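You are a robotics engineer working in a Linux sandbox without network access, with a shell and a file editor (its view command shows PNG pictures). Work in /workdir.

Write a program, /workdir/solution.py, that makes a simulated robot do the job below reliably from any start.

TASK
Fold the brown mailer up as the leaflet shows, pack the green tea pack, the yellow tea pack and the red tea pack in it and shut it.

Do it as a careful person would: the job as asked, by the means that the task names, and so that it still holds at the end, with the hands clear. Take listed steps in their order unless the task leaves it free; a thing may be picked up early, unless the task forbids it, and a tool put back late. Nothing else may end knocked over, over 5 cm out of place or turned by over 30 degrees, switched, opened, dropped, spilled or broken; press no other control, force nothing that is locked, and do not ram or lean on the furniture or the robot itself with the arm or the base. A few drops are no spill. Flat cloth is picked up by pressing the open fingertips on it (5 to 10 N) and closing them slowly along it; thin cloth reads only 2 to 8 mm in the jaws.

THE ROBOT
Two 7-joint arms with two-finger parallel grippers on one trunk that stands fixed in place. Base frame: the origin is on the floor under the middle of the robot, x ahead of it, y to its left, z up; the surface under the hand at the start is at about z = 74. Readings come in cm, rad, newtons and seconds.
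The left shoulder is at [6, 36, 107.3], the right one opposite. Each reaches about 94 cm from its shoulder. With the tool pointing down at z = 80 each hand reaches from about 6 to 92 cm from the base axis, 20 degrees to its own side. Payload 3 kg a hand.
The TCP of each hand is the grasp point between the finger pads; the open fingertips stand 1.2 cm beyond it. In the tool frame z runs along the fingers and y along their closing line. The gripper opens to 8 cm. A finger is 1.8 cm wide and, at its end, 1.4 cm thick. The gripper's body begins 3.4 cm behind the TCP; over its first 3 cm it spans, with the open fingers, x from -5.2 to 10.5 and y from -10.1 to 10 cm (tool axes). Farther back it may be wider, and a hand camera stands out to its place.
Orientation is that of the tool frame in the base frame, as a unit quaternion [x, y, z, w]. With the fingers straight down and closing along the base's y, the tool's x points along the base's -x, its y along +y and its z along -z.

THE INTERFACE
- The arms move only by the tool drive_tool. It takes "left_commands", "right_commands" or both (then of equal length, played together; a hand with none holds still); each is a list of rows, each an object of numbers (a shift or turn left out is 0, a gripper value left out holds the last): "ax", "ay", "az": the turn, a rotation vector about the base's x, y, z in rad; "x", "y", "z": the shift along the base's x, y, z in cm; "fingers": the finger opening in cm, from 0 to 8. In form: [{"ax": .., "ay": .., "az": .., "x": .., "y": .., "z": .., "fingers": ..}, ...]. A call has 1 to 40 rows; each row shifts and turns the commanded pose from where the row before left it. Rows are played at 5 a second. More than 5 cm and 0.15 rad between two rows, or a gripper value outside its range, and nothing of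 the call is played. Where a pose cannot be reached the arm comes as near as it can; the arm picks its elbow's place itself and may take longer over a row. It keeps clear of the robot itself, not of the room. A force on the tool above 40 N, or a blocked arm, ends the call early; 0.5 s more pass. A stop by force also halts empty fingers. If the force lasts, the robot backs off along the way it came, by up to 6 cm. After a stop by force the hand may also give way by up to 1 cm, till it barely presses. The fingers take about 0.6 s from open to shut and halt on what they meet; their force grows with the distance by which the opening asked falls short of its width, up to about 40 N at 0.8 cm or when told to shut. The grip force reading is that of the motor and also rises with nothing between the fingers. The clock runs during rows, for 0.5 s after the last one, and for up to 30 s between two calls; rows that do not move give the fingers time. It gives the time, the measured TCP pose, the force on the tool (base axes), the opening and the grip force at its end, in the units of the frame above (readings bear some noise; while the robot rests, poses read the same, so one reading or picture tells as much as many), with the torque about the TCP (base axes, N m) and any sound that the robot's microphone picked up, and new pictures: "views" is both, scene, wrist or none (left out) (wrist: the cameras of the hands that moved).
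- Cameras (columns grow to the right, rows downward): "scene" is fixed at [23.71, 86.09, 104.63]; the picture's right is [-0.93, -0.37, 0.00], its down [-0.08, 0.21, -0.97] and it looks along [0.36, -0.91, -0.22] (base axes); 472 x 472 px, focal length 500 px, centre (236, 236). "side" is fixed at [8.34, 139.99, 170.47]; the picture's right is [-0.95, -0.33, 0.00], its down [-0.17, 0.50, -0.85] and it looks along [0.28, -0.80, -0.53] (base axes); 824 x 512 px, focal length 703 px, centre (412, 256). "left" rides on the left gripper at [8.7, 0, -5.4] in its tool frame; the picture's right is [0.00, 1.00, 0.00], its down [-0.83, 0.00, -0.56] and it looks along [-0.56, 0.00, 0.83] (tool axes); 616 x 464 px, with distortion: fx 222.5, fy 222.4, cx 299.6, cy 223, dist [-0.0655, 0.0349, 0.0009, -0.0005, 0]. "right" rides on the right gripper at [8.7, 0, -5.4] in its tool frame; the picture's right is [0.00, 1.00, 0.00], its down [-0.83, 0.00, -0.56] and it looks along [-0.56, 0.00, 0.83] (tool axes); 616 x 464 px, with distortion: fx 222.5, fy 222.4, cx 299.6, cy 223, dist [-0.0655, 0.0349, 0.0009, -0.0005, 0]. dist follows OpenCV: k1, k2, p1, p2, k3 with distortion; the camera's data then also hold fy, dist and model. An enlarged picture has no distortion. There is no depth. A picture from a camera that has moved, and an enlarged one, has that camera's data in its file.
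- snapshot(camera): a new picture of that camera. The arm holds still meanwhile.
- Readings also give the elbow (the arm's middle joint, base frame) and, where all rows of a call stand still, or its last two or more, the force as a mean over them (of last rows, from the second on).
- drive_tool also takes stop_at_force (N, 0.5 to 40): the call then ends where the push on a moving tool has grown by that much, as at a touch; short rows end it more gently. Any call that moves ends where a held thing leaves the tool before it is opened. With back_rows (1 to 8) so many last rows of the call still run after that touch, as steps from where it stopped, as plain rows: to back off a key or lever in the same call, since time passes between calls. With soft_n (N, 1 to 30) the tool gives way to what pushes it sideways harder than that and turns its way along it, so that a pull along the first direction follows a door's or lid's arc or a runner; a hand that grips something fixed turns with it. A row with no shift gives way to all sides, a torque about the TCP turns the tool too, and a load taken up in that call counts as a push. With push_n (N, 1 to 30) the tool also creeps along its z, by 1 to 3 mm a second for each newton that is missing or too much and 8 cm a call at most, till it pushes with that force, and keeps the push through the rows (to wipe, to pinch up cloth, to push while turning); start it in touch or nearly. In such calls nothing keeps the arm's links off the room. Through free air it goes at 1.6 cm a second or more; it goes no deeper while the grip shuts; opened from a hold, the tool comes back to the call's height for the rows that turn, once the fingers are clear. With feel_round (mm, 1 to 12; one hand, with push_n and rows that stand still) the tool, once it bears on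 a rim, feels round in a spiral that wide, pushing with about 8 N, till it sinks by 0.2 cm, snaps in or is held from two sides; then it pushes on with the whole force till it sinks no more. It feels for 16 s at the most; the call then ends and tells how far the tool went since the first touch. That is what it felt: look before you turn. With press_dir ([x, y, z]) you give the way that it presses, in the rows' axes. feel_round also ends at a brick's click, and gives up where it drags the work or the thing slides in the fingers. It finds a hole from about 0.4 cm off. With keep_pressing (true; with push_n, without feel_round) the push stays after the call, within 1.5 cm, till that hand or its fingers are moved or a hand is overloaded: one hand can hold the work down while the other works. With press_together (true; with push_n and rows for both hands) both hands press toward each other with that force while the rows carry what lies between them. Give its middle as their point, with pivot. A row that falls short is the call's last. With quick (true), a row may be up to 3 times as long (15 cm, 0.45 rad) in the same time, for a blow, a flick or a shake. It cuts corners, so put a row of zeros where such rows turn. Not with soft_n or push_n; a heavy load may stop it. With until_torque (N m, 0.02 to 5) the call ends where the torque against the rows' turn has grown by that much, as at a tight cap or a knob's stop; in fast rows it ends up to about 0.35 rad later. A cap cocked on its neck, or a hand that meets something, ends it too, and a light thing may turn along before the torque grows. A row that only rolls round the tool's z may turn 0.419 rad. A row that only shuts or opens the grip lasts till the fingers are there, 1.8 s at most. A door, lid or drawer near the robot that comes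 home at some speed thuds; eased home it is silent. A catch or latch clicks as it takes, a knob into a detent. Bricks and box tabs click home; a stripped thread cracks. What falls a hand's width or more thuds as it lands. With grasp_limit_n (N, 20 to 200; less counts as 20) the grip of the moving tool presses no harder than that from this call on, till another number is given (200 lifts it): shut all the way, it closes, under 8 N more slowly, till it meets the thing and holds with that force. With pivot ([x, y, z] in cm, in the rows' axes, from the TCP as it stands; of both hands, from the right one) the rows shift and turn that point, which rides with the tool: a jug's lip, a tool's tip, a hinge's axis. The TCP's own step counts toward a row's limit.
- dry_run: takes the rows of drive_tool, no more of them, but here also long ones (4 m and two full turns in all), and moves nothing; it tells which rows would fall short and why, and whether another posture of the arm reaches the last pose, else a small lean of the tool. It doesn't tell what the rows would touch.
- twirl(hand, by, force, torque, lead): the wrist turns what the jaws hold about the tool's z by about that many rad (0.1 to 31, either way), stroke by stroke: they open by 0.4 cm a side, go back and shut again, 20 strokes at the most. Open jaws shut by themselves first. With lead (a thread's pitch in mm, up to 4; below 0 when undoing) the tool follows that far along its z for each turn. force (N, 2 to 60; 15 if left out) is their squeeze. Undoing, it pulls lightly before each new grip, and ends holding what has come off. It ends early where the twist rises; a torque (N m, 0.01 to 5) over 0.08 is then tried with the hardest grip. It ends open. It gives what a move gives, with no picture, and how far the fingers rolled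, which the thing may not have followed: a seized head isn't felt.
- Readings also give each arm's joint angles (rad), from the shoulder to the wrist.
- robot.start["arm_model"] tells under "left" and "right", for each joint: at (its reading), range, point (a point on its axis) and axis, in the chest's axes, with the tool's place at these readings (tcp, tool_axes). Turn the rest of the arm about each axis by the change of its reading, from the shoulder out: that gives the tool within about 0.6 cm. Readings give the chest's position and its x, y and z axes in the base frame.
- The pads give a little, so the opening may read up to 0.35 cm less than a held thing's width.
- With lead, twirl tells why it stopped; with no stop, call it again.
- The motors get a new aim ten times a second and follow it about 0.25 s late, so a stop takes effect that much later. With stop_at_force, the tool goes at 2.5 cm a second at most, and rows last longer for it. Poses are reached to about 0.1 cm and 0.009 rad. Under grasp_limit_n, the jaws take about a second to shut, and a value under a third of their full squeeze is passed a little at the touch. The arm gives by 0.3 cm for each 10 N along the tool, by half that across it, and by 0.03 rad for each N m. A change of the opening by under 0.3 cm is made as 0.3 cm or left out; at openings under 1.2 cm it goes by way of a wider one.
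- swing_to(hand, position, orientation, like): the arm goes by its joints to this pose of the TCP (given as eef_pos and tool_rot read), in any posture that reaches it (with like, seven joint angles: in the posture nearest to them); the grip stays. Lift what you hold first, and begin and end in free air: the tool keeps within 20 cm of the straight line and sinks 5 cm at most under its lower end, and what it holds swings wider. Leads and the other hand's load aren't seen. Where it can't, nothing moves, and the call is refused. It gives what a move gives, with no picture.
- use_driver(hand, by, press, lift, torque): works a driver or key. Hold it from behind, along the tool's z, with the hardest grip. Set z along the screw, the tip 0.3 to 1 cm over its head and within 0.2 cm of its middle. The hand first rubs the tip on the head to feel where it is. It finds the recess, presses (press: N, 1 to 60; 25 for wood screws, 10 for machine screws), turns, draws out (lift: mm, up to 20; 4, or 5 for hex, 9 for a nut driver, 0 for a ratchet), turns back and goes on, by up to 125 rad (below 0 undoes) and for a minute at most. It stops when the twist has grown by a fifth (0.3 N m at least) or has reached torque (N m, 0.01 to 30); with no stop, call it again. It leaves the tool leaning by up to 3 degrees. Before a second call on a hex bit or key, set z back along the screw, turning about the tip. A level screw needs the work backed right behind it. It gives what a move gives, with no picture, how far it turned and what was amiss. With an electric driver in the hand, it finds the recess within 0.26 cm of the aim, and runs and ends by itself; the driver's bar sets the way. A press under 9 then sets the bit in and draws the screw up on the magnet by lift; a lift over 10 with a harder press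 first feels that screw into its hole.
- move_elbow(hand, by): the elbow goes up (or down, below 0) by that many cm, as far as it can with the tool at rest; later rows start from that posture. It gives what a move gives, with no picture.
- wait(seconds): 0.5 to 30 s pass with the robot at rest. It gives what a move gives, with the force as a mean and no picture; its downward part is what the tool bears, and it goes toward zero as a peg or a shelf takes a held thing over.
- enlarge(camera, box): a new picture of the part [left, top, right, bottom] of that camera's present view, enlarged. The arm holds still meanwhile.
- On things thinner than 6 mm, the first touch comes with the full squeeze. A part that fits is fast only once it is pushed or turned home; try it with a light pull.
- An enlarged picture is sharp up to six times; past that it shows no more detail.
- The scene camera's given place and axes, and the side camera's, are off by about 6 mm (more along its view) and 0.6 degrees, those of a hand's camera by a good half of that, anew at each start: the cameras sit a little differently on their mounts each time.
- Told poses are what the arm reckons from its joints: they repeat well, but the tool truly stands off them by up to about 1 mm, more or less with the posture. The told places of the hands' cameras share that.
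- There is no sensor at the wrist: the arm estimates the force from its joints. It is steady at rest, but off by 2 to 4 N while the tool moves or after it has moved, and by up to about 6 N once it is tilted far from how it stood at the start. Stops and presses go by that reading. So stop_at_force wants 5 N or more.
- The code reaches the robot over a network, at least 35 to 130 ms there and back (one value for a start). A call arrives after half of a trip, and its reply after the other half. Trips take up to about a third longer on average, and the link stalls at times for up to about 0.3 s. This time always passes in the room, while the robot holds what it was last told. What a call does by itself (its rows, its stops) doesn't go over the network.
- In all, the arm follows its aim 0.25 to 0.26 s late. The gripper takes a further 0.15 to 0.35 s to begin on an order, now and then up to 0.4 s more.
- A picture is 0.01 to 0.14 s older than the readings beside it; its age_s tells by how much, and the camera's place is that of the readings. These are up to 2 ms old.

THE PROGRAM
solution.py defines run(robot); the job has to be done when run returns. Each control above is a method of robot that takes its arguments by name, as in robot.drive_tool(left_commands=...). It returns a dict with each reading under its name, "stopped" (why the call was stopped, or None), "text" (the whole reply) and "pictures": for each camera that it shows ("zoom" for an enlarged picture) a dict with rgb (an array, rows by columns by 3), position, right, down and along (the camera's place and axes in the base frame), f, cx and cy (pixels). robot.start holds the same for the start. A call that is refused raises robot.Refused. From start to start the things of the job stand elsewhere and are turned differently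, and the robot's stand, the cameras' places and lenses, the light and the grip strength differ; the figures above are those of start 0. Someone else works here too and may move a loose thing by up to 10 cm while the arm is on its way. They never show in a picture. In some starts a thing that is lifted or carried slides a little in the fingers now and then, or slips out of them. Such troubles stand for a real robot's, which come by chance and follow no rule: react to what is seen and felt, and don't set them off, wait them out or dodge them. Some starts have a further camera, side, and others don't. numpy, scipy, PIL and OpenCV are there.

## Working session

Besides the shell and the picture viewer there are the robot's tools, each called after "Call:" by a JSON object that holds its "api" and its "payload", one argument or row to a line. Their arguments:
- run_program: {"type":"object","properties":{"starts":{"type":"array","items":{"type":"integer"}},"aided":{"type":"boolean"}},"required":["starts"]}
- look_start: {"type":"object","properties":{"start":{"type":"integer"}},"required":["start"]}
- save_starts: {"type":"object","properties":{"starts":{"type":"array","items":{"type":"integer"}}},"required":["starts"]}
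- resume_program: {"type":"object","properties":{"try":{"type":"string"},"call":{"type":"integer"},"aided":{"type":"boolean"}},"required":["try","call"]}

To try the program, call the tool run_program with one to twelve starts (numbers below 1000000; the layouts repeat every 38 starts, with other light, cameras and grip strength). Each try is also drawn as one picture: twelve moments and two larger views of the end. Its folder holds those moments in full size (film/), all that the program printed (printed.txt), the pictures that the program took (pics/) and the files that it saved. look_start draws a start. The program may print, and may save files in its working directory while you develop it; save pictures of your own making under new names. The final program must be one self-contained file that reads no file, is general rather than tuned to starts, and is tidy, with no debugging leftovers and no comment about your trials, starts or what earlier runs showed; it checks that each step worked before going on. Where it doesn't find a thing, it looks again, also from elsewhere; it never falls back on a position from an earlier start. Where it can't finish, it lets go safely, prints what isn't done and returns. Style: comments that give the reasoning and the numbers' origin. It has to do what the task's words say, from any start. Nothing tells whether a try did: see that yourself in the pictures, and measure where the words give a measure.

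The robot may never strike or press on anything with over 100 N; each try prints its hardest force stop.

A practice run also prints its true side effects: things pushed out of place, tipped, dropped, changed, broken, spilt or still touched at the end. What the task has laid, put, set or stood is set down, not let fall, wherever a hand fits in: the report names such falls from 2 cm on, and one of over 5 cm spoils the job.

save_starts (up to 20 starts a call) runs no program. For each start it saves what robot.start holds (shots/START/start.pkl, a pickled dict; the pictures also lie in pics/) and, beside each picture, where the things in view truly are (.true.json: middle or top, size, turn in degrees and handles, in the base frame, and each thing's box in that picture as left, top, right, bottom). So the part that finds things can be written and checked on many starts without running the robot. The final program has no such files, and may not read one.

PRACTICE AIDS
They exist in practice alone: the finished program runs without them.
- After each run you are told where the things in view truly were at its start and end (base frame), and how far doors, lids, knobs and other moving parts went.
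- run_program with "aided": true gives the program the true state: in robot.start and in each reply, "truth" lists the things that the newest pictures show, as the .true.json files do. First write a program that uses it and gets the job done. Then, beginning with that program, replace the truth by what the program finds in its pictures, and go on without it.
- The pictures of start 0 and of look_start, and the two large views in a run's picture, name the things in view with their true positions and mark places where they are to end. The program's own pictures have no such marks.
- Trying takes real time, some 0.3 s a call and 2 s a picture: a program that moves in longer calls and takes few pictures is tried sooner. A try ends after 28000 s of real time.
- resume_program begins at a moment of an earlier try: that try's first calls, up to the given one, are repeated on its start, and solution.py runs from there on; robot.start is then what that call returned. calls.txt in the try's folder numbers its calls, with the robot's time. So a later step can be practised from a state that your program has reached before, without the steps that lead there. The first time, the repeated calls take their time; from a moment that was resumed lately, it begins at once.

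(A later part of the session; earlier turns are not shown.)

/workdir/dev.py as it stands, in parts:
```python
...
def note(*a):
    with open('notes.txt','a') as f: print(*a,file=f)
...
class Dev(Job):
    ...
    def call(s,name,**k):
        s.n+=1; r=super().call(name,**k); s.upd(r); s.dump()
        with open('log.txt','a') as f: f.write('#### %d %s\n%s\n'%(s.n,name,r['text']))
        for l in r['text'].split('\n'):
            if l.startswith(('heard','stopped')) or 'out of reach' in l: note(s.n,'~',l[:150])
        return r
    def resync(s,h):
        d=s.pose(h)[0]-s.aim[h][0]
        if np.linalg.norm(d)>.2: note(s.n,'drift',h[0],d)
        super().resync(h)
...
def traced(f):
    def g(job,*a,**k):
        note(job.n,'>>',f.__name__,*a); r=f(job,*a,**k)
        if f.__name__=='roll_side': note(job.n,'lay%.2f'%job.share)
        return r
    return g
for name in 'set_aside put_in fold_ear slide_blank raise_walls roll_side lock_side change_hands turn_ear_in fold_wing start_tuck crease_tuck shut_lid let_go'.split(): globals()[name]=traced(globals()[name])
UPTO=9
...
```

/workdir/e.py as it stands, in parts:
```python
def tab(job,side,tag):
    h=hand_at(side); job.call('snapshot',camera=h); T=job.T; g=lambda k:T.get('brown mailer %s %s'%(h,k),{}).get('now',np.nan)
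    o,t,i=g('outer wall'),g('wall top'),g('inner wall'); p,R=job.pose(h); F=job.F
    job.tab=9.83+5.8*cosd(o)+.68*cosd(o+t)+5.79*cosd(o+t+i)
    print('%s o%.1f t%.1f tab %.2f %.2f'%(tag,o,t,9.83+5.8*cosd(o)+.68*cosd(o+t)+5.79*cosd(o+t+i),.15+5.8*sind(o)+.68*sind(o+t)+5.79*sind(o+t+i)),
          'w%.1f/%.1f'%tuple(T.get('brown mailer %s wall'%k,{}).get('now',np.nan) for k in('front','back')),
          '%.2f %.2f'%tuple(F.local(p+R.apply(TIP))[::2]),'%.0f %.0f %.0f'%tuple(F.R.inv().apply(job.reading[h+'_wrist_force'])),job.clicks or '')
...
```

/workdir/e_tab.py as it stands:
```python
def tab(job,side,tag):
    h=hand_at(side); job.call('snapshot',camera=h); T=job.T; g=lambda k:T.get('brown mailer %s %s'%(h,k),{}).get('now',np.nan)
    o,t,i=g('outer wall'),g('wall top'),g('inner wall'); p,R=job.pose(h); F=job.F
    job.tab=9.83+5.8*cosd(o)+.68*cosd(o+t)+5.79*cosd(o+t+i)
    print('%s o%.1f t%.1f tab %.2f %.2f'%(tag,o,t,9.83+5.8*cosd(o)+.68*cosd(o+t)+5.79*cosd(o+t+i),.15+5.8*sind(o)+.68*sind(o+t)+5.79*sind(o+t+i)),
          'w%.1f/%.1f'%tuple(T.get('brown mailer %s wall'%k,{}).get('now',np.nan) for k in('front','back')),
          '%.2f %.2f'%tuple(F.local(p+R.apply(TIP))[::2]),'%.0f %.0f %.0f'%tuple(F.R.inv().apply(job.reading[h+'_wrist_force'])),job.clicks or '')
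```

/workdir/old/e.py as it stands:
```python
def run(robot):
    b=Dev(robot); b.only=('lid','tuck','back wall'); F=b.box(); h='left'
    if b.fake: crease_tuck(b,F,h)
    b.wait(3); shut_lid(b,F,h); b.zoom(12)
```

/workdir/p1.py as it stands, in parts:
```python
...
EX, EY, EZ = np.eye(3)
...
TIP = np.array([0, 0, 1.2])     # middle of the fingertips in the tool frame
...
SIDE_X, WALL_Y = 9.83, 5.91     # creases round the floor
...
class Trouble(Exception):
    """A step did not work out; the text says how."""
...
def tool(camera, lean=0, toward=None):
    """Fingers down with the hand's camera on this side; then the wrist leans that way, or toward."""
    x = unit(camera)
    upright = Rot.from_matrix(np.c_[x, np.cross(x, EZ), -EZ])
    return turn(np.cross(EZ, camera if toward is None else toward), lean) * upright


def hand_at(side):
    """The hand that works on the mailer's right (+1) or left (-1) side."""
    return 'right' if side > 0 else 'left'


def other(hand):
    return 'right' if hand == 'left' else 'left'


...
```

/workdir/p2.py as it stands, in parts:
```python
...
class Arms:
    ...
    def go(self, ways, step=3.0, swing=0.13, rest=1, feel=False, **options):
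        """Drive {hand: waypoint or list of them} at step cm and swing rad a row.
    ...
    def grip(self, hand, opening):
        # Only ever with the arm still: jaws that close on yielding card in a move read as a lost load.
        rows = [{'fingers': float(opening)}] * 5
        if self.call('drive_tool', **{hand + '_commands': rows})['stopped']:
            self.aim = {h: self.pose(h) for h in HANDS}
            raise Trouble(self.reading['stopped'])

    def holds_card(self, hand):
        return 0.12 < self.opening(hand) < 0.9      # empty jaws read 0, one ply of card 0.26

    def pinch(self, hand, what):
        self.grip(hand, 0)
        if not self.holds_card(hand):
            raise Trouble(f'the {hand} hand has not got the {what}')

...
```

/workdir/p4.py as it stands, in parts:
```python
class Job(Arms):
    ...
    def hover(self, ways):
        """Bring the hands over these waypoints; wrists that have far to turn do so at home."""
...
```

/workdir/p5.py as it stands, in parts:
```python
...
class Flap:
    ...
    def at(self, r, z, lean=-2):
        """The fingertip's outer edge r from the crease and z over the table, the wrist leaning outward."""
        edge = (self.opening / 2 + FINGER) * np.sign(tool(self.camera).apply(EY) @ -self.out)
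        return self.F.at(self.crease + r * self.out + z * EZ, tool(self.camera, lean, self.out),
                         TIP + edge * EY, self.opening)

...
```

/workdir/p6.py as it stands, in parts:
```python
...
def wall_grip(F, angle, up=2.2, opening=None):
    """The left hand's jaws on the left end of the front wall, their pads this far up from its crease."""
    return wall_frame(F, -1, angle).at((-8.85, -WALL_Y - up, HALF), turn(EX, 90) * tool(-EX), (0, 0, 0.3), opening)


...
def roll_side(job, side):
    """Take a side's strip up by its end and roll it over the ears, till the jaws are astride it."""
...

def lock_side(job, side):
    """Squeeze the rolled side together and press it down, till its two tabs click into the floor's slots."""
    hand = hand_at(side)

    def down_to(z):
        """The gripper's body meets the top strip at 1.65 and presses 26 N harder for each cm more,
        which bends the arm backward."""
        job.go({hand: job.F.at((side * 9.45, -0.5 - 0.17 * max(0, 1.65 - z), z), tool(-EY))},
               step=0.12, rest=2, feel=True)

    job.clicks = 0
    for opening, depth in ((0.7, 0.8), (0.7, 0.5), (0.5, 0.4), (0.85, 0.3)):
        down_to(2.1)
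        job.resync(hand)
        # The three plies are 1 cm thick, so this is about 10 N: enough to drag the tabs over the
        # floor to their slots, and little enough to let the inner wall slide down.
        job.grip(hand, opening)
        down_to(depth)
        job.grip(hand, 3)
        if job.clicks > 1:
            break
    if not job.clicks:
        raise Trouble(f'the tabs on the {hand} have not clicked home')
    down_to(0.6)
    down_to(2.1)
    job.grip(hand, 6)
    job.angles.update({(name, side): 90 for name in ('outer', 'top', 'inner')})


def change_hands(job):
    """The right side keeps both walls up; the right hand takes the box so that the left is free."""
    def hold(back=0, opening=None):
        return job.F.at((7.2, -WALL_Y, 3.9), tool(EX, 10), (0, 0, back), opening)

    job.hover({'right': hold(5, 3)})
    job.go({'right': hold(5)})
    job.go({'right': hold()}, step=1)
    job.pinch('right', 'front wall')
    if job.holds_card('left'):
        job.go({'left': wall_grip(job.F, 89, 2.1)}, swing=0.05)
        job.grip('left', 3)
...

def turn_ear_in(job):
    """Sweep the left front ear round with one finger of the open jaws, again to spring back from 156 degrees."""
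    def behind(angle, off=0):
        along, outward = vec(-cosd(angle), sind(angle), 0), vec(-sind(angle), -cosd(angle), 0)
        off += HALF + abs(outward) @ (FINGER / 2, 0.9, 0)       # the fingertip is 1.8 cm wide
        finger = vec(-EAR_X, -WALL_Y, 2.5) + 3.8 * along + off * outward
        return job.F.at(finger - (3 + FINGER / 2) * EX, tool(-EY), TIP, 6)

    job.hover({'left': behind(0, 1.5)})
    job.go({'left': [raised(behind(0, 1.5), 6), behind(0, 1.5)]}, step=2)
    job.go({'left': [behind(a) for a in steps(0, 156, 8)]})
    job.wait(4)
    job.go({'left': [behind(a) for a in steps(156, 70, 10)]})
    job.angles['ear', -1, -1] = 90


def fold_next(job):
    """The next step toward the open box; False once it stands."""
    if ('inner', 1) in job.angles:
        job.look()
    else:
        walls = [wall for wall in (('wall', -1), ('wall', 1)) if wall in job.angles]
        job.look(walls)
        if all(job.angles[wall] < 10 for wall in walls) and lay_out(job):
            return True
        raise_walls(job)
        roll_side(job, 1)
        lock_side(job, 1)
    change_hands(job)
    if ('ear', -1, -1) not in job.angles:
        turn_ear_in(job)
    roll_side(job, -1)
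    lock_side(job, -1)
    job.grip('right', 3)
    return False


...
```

Call:
{"api": "resume_program", "payload": {
  "try": "097_start6",
  "call": 201,
  "aided": true
}}

```text
start 6: the program ran to its end; ended at 501 s after 81 calls; force stops 0; side effects: parcel front is still touched; parcel left inner is still touched; picture: runs/107_start6/film.png
truly, at the start (base frame, cm): brown mailer middle [49.6, 1.2, 74.1], turned -103.0 degrees; green tea pack middle [72.7, 20.3, 75.5], turned -153.0 degrees; brown mailer inside top [50.0, 1.1, 74.3], turned -103.0 degrees; yellow tea pack middle [58.1, -29.8, 75.5], turned 71.0 degrees; red tea pack middle [75.8, -21.0, 75.5], turned -172.0 degrees; brown mailer right inner wall middle [45.3, -17.5, 74.1], turned to 0.0 degrees (shut 90.0, open 0.0); brown mailer left inner wall middle [53.8, 19.9, 74.1], turned to 0.0 degrees (shut 90.0, open 0.0); brown mailer right wall top middle [46.0, -14.4, 74.1], turned to 0.0 degrees (shut 90.0, open 0.0); brown mailer left wall top middle [53.1, 16.8, 74.1], turned to 0.0 degrees (shut 90.0, open 0.0); brown mailer right back ear middle [55.4, -12.5, 74.1], turned to 0.0 degrees (shut 90.0, open 0.0); brown mailer right outer wall middle [46.8, -11.2, 74.1], turned to -0.0 degrees (shut 90.0, open 0.0); brown mailer left back ear middle [60.7, 11.1, 74.1], turned to 0.0 degrees (shut 90.0, open 0.0); brown mailer left outer wall middle [52.4, 13.7, 74.1], turned to -0.0 degrees (shut 90.0, open 0.0); brown mailer right lid wing middle [64.3, -13.2, 74.1], turned to 0.0 degrees (shut 90.0, open 0.0); brown mailer left lid wing middle [69.1, 7.9, 74.1], turned to 0.0 degrees (shut 90.0, open 0.0); brown mailer right front ear middle [38.4, -8.7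, 74.1], turned to -0.0 degrees (shut 90.0, open 0.0)
truly, at the end (base frame, cm): brown mailer middle [51.2, 0.4, 74.5], turned -103.0 degrees; green tea pack middle [75.7, 24.0, 75.5], turned -153.0 degrees; brown mailer left outer wall middle [53.4, 9.9, 77.8], turned to 88.9 degrees (shut 90.0, open 0.0); brown mailer left inner wall middle [53.1, 8.6, 78.0], turned to 84.4 degrees (shut 90.0, open 0.0); brown mailer left wall top middle [53.4, 9.5, 80.7], turned to 82.5 degrees (shut 90.0, open 0.0); brown mailer left front ear middle [50.1, 10.3, 77.7], turned to 89.4 degrees (shut 90.0, open 0.0); brown mailer right inner wall middle [49.1, -8.6, 77.1], turned to 91.2 degrees (shut 90.0, open 0.0); brown mailer right outer wall middle [48.9, -9.3, 77.1], turned to 89.5 degrees (shut 90.0, open 0.0); brown mailer right wall top middle [49.0, -9.1, 80.0], turned to 88.1 degrees (shut 90.0, open 0.0); brown mailer front wall middle [45.4, 1.6, 77.4], turned to 89.2 degrees (shut 90.0, open 0.0); brown mailer right back ear middle [52.3, -9.8, 77.1], turned to 89.5 degrees (shut 90.0, open 0.0); brown mailer back wall middle [57.1, -1.1, 77.4], turned to 86.7 degrees (shut 90.0, open 0.0); brown mailer lid middle [57.5, -1.6, 86.0], turned to 0.0 degrees (shut 90.0, open 0.0); brown mailer right lid wing middle [55.0, -12.1, 85.8], turned to 0.1 degrees (shut 90.0, open 0.0); leaflet middle [91.1, 7.1, 87.3], turned -90.0 degrees
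truly, parts that move: brown mailer right inner wall turns from 90 (shut) to 0 (open) degrees: 0 at the start, 0 to 115.2 on the way, 91.2 at the end; brown mailer left inner wall turns from 90 (shut) to 0 (open) degrees: 0 at the start, 0 to 84.4 on the way, 84.4 at the end; brown mailer right wall top turns from 90 (shut) to 0 (open) degrees: 0 at the start, 0 to 88.3 on the way, 88.1 at the end; brown mailer left wall top turns from 90 (shut) to 0 (open) degrees: 0 at the start, 0 to 99.1 on the way, 82.5 at the end; brown mailer right back ear turns from 90 (shut) to 0 (open) degrees: 0 at the start, 0 to 89.5 on the way, 89.5 at the end; brown mailer right outer wall turns from 90 (shut) to 0 (open) degrees: -0 at the start, -0 to 90.2 on the way, 89.5 at the end; brown mailer left back ear turns from 90 (shut) to 0 (open) degrees: 0 at the start, 0 to 92.5 on the way, 89.4 at the end; brown mailer left outer wall turns from 90 (shut) to 0 (open) degrees: -0 at the start, -0 to 90.5 on the way, 88.9 at the end
pad o90.2 t65.1 tab 9.18 0.44 w89.5/82.1 10.87 2.13 -3 -1 -3 
  z1.30 o90.2 t64.7 tab 9.19 0.45 w89.5/82.5 10.87 1.75 -1 -1 8 
  z1.00 o90.0 t69.3 tab 9.19 0.40 w89.5/82.8 10.85 1.69 -2 -1 15 
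  z0.70 o89.9 t78.6 tab 9.16 0.30 w89.5/83.3 10.85 1.58 -3 0 18 
  z0.40 o89.6 t88.3 tab 9.19 0.18 w89.5/84.1 10.84 1.48 -1 -1 26 2
off o89.5 t88.3 tab 9.08 0.19 w89.7/86.2 10.05 2.72 2 -0 -1 2
changed o89.5 t88.2 tab 9.07 0.19 w89.8/86.3 6.99 2.71 3 -0 -0 2
ear o89.5 t88.2 tab 9.08 0.19 w89.7/86.6 6.99 2.74 3 -1 -1 2
rolled o90.4 t99.1 tab 5.74 1.14 w89.8/86.7 -9.49 2.67 1 0 3 2
pad o89.0 t96.9 tab 7.25 0.45 w89.6/86.7 -10.19 2.43 20 -2 4 2
  z1.30 o89.0 t95.9 tab 7.28 0.45 w89.4/86.7 -10.11 2.24 17 -4 20 2
  z1.00 o89.0 t95.4 tab 7.30 0.45 w89.3/86.7 -10.10 2.12 18 -1 22 2
  z0.70 o89.0 t94.8 tab 7.32 0.45 w89.3/86.7 -10.03 1.88 18 -1 22 2
  z0.40 o89.0 t94.2 tab 7.35 0.44 w89.2/86.7 -10.01 1.73 20 0 23 2
off o88.9 t82.5 tab 7.85 0.44 w89.2/86.7 -9.90 2.70 2 3 -2 2
```

```bash
cd /workdir && cat e_tab.py > e.py && cat >> e.py <<'E'
def run(robot):
    job=Dev(robot); side=1; hand=hand_at(side); F=job.F
    def pad(X, z, gap=1.6, o=None): return F.at((side * (X + gap/2), -0.5 - 0.17 * max(0, 1.65 - z), z), tool(-EY), TIP, o)
    def W(tag): job.call('snapshot',camera=other(hand_at(side))); tab(job,side,tag)
    def lock():
        job.go({hand: pad(9.45,2.1,0)}, step=0.2); job.grip(hand,.7); W('squeezed')
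        if side>0: job.go({'left': wall_grip(F, 89, 2.1)}, swing=0.05, rest=2)
        job.go({hand: pad(9.6,2.1,1.6,1.6)}, step=0.2,rest=3); W('pad')
        for z in (1.3,1.0,.7,.4):
            job.go({hand: pad(9.6,z)}, step=0.1, feel=True); W('  z%.2f'%z)
        job.go({hand: pad(8.65, 2.1)}, step=0.3, rest=2); W('off')
        job.grip(hand, 6); job.angles.update({(name, side): 90 for name in ('outer', 'top', 'inner')})
    lock()
    for a in (93,95,97,89): job.go({'left': wall_grip(F, a, 2.1)}, swing=0.05, rest=4); W('holder%d'%a)
    change_hands(job); W('changed')
    turn_ear_in(job); W('ear')
    roll_side(job,-1); side=-1; W('rolled'); hand='left'
    lock()
E
./mk res 097_start6 201 e.py
```

```text
(no output)
```

Call:
{"api": "resume_program", "payload": {
  "try": "097_start6",
  "call": 201,
  "aided": true
}}

```text
start 6: the program ran to its end; ended at 510 s after 100 calls; force stops 0; side effects: parcel front is still touched; picture: runs/108_start6/film.png
truly, at the start (base frame, cm): brown mailer middle [49.6, 1.2, 74.1], turned -103.0 degrees; green tea pack middle [72.7, 20.3, 75.5], turned -153.0 degrees; brown mailer inside top [50.0, 1.1, 74.3], turned -103.0 degrees; yellow tea pack middle [58.1, -29.8, 75.5], turned 71.0 degrees; red tea pack middle [75.8, -21.0, 75.5], turned -172.0 degrees; brown mailer right inner wall middle [45.3, -17.5, 74.1], turned to 0.0 degrees (shut 90.0, open 0.0); brown mailer left inner wall middle [53.8, 19.9, 74.1], turned to 0.0 degrees (shut 90.0, open 0.0); brown mailer right wall top middle [46.0, -14.4, 74.1], turned to 0.0 degrees (shut 90.0, open 0.0); brown mailer left wall top middle [53.1, 16.8, 74.1], turned to 0.0 degrees (shut 90.0, open 0.0); brown mailer right back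 ear middle [55.4, -12.5, 74.1], turned to 0.0 degrees (shut 90.0, open 0.0); brown mailer right outer wall middle [46.8, -11.2, 74.1], turned to -0.0 degrees (shut 90.0, open 0.0); brown mailer left back ear middle [60.7, 11.1, 74.1], turned to 0.0 degrees (shut 90.0, open 0.0); brown mailer left outer wall middle [52.4, 13.7, 74.1], turned to -0.0 degrees (shut 90.0, open 0.0); brown mailer right lid wing middle [64.3, -13.2, 74.1], turned to 0.0 degrees (shut 90.0, open 0.0); brown mailer left lid wing middle [69.1, 7.9, 74.1], turned to 0.0 degrees (shut 90.0, open 0.0); brown mailer right front ear middle [38.4, -8.7, 74.1], turned to -0.0 degrees (shut 90.0, open 0.0)
truly, at the end (base frame, cm): brown mailer middle [51.3, 0.0, 74.2], turned -105.0 degrees; green tea pack middle [75.7, 24.0, 75.5], turned -153.0 degrees; brown mailer left outer wall middle [53.8, 9.5, 77.1], turned to 89.6 degrees (shut 90.0, open 0.0); brown mailer left inner wall middle [53.6, 8.7, 77.4], turned to 106.0 degrees (shut 90.0, open 0.0); brown mailer left front ear middle [50.5, 10.0, 77.0], turned to 89.5 degrees (shut 90.0, open 0.0); brown mailer left wall top middle [53.7, 9.2, 80.1], turned to 69.8 degrees (shut 90.0, open 0.0); brown mailer left back ear middle [57.0, 8.3, 77.0], turned to 89.5 degrees (shut 90.0, open 0.0); brown mailer right inner wall middle [48.9, -8.9, 77.1], turned to 91.2 degrees (shut 90.0, open 0.0); brown mailer right outer wall middle [48.8, -9.6, 77.1], turned to 89.5 degrees (shut 90.0, open 0.0); brown mailer right wall top middle [48.9, -9.2, 80.0], turned to 88.1 degrees (shut 90.0, open 0.0); brown mailer front wall middle [45.6, 1.5, 77.1], turned to 89.6 degrees (shut 90.0, open 0.0); brown mailer right back ear middle [52.1, -10.1, 77.0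], turned to 89.5 degrees (shut 90.0, open 0.0); brown mailer back wall middle [57.1, -1.6, 77.1], turned to 88.4 degrees (shut 90.0, open 0.0); brown mailer lid middle [57.3, -1.6, 85.7], turned to -0.2 degrees (shut 90.0, open 0.0); brown mailer right lid wing middle [54.6, -12.1, 85.8], turned to 0.1 degrees (shut 90.0, open 0.0); leaflet middle [91.1, 7.1, 87.3], turned -90.0 degrees
truly, parts that move: brown mailer right inner wall turns from 90 (shut) to 0 (open) degrees: 0 at the start, 0 to 114.7 on the way, 91.2 at the end; brown mailer left inner wall turns from 90 (shut) to 0 (open) degrees: 0 at the start, 0 to 109 on the way, 106 at the end; brown mailer right wall top turns from 90 (shut) to 0 (open) degrees: 0 at the start, 0 to 89.8 on the way, 88.1 at the end; brown mailer left wall top turns from 90 (shut) to 0 (open) degrees: 0 at the start, 0 to 92.7 on the way, 69.8 at the end; brown mailer right back ear turns from 90 (shut) to 0 (open) degrees: 0 at the start, 0 to 89.5 on the way, 89.5 at the end; brown mailer right outer wall turns from 90 (shut) to 0 (open) degrees: -0 at the start, -0 to 90.2 on the way, 89.5 at the end; brown mailer left back ear turns from 90 (shut) to 0 (open) degrees: 0 at the start, 0 to 92.6 on the way, 89.5 at the end; brown mailer left outer wall turns from 90 (shut) to 0 (open) degrees: -0 at the start, -0 to 89.9 on the way, 89.6 at the end
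squeezed o90.0 t68.7 tab 9.20 0.41 w91.5/87.5 9.54 2.02 6 -1 -0 
pad o90.2 t65.1 tab 9.19 0.44 w89.9/82.5 10.12 2.06 -2 -2 -2 
  z1.30 o90.1 t66.1 tab 9.20 0.43 w89.8/82.6 10.14 1.73 -3 -3 10 
  z1.00 o90.0 t70.9 tab 9.20 0.38 w89.7/82.9 10.12 1.70 -0 -3 14 
  z0.70 o89.8 t80.1 tab 9.20 0.28 w89.7/83.5 10.11 1.58 -2 -1 20 2
  z0.40 o89.6 t89.8 tab 9.20 0.17 w89.7/86.2 10.08 1.48 -1 -3 26 2
off o89.5 t88.5 tab 9.08 0.18 w89.9/86.2 9.55 2.02 3 -1 -1 2
holder93 o89.5 t88.3 tab 9.07 0.19 w91.3/86.3 9.52 2.06 3 -1 -1 2
holder95 o89.5 t88.3 tab 9.07 0.19 w91.3/86.3 9.51 2.06 3 -1 -1 2
holder97 o89.5 t88.3 tab 9.07 0.19 w91.3/86.3 9.53 2.07 3 -1 -1 2
holder89 o89.5 t88.3 tab 9.08 0.19 w90.2/86.5 9.50 2.05 3 -1 -2 2
changed o89.5 t88.2 tab 9.07 0.19 w90.1/86.5 7.04 2.75 3 -1 0 2
ear o89.5 t88.2 tab 9.08 0.19 w89.7/86.7 6.98 2.76 3 -2 -1 2
rolled o87.9 t87.9 tab 5.75 1.47 w89.8/88.4 -9.47 2.68 0 2 2 2
squeezed o89.9 t69.4 tab 9.03 0.40 w89.8/88.4 -9.45 2.26 -1 -0 4 2
pad o89.6 t70.2 tab 8.71 0.42 w89.7/88.4 -9.94 2.17 10 -1 3 2
  z1.30 o89.6 t70.1 tab 8.73 0.42 w89.7/88.4 -9.90 1.71 11 -0 10 2
  z1.00 o89.6 t70.1 tab 8.75 0.42 w89.7/88.4 -9.89 1.69 9 -1 16 2
  z0.70 o89.6 t70.1 tab 8.77 0.41 w89.7/88.4 -9.91 1.69 10 -2 20 2
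  z0.40 o89.6 t70.1 tab 8.78 0.41 w89.6/88.4 -9.90 1.69 8 -2 27 2
off o89.6 t69.7 tab 8.77 0.42 w89.6/88.4 -9.37 2.18 -2 2 -1 2
```

```bash
cd /workdir && python - <<'E'
import re
s=open('p6.py').read()
a=s.index('def lock_side'); b=s.index('def turn_ear_in')
new='''def lock_side(job, side):
    """Squeeze the rolled side together and press it down, till its two tabs click into the floor's slots."""
    hand = hand_at(side)

    def press(z, outward=0, opening=None):
        """The gripper's body meets the top strip at 1.65 and presses 26 N harder for each cm more,
        which bends the arm backward."""
        point = (side * (9.45 + outward), -0.5 - 0.17 * max(0, 1.65 - z), z)
        job.go({hand: job.F.at(point, tool(-EY), TIP, opening)}, step=0.12, rest=2, feel=True)

    job.clicks = 0
    press(2.1)
    for outward, depth in ((0.95, 0.4), (0.95, 0.15), (0.6, 0.15), (1.3, 0)):
        # The three plies are 1 cm thick; this squeeze drags the tabs over the floor to their slots.
        job.grip(hand, 0.7)
        press(1)
        # The outer finger's friction would take most of a harder push, so the inner one holds on alone.
        press(1, outward, 1.6)
        press(depth, outward)
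        press(2.1)
        job.resync(hand)
        if job.clicks > 1:
            break
    if not job.clicks:
        raise Trouble(f'the tabs on the {hand} have not clicked home')
    job.grip(hand, 6)
    job.angles.update({(name, side): 90 for name in ('outer', 'top', 'inner')})


def change_hands(job):
    """The right side keeps both walls up; the right hand takes the box so that the left is free."""
    def hold(back=0, opening=None):
        return job.F.at((7.2, -WALL_Y, 3.9), tool(EX, 10), (0, 0, back), opening)

    job.hover({'right': hold(5, 3)})
    job.go({'right': hold(5)})
    job.go({'right': hold()}, step=1)
    job.pinch('right', 'front wall')
    if job.holds_card('left'):
        job.grip('left', 3)


'''
s=s[:a]+new+s[b:]
s=s.replace('''        roll_side(job, 1)
        lock_side(job, 1)
''','''        roll_side(job, 1)
        # The top strip now keeps the back wall up, but would land on a front wall that leans inward.
        job.go({'left': wall_grip(job.F, 89, 2.1)}, swing=0.05)
        job.angles['wall', -1] = 90
        lock_side(job, 1)
''')
open('p6.py','w').write(s)
d=open('dev.py').read()
d=d.replace("        if f.__name__=='roll_side': note(job.n,'lay%.2f'%job.share)\n","        if f.__name__=='roll_side': note(job.n,'lay%.2f'%job.share)\n        if f.__name__=='lock_side':\n            job.call('snapshot',camera=hand_at(a[0])); note(job.n,'top%.0f'%job.T.get('brown mailer %s wall top'%hand_at(a[0]),{}).get('now',-1),'bw%.0f'%job.T.get('brown mailer back wall',{}).get('now',-1))\n")
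open('dev.py','w').write(d)
E
./mk dev
```

```text
(no output)
```

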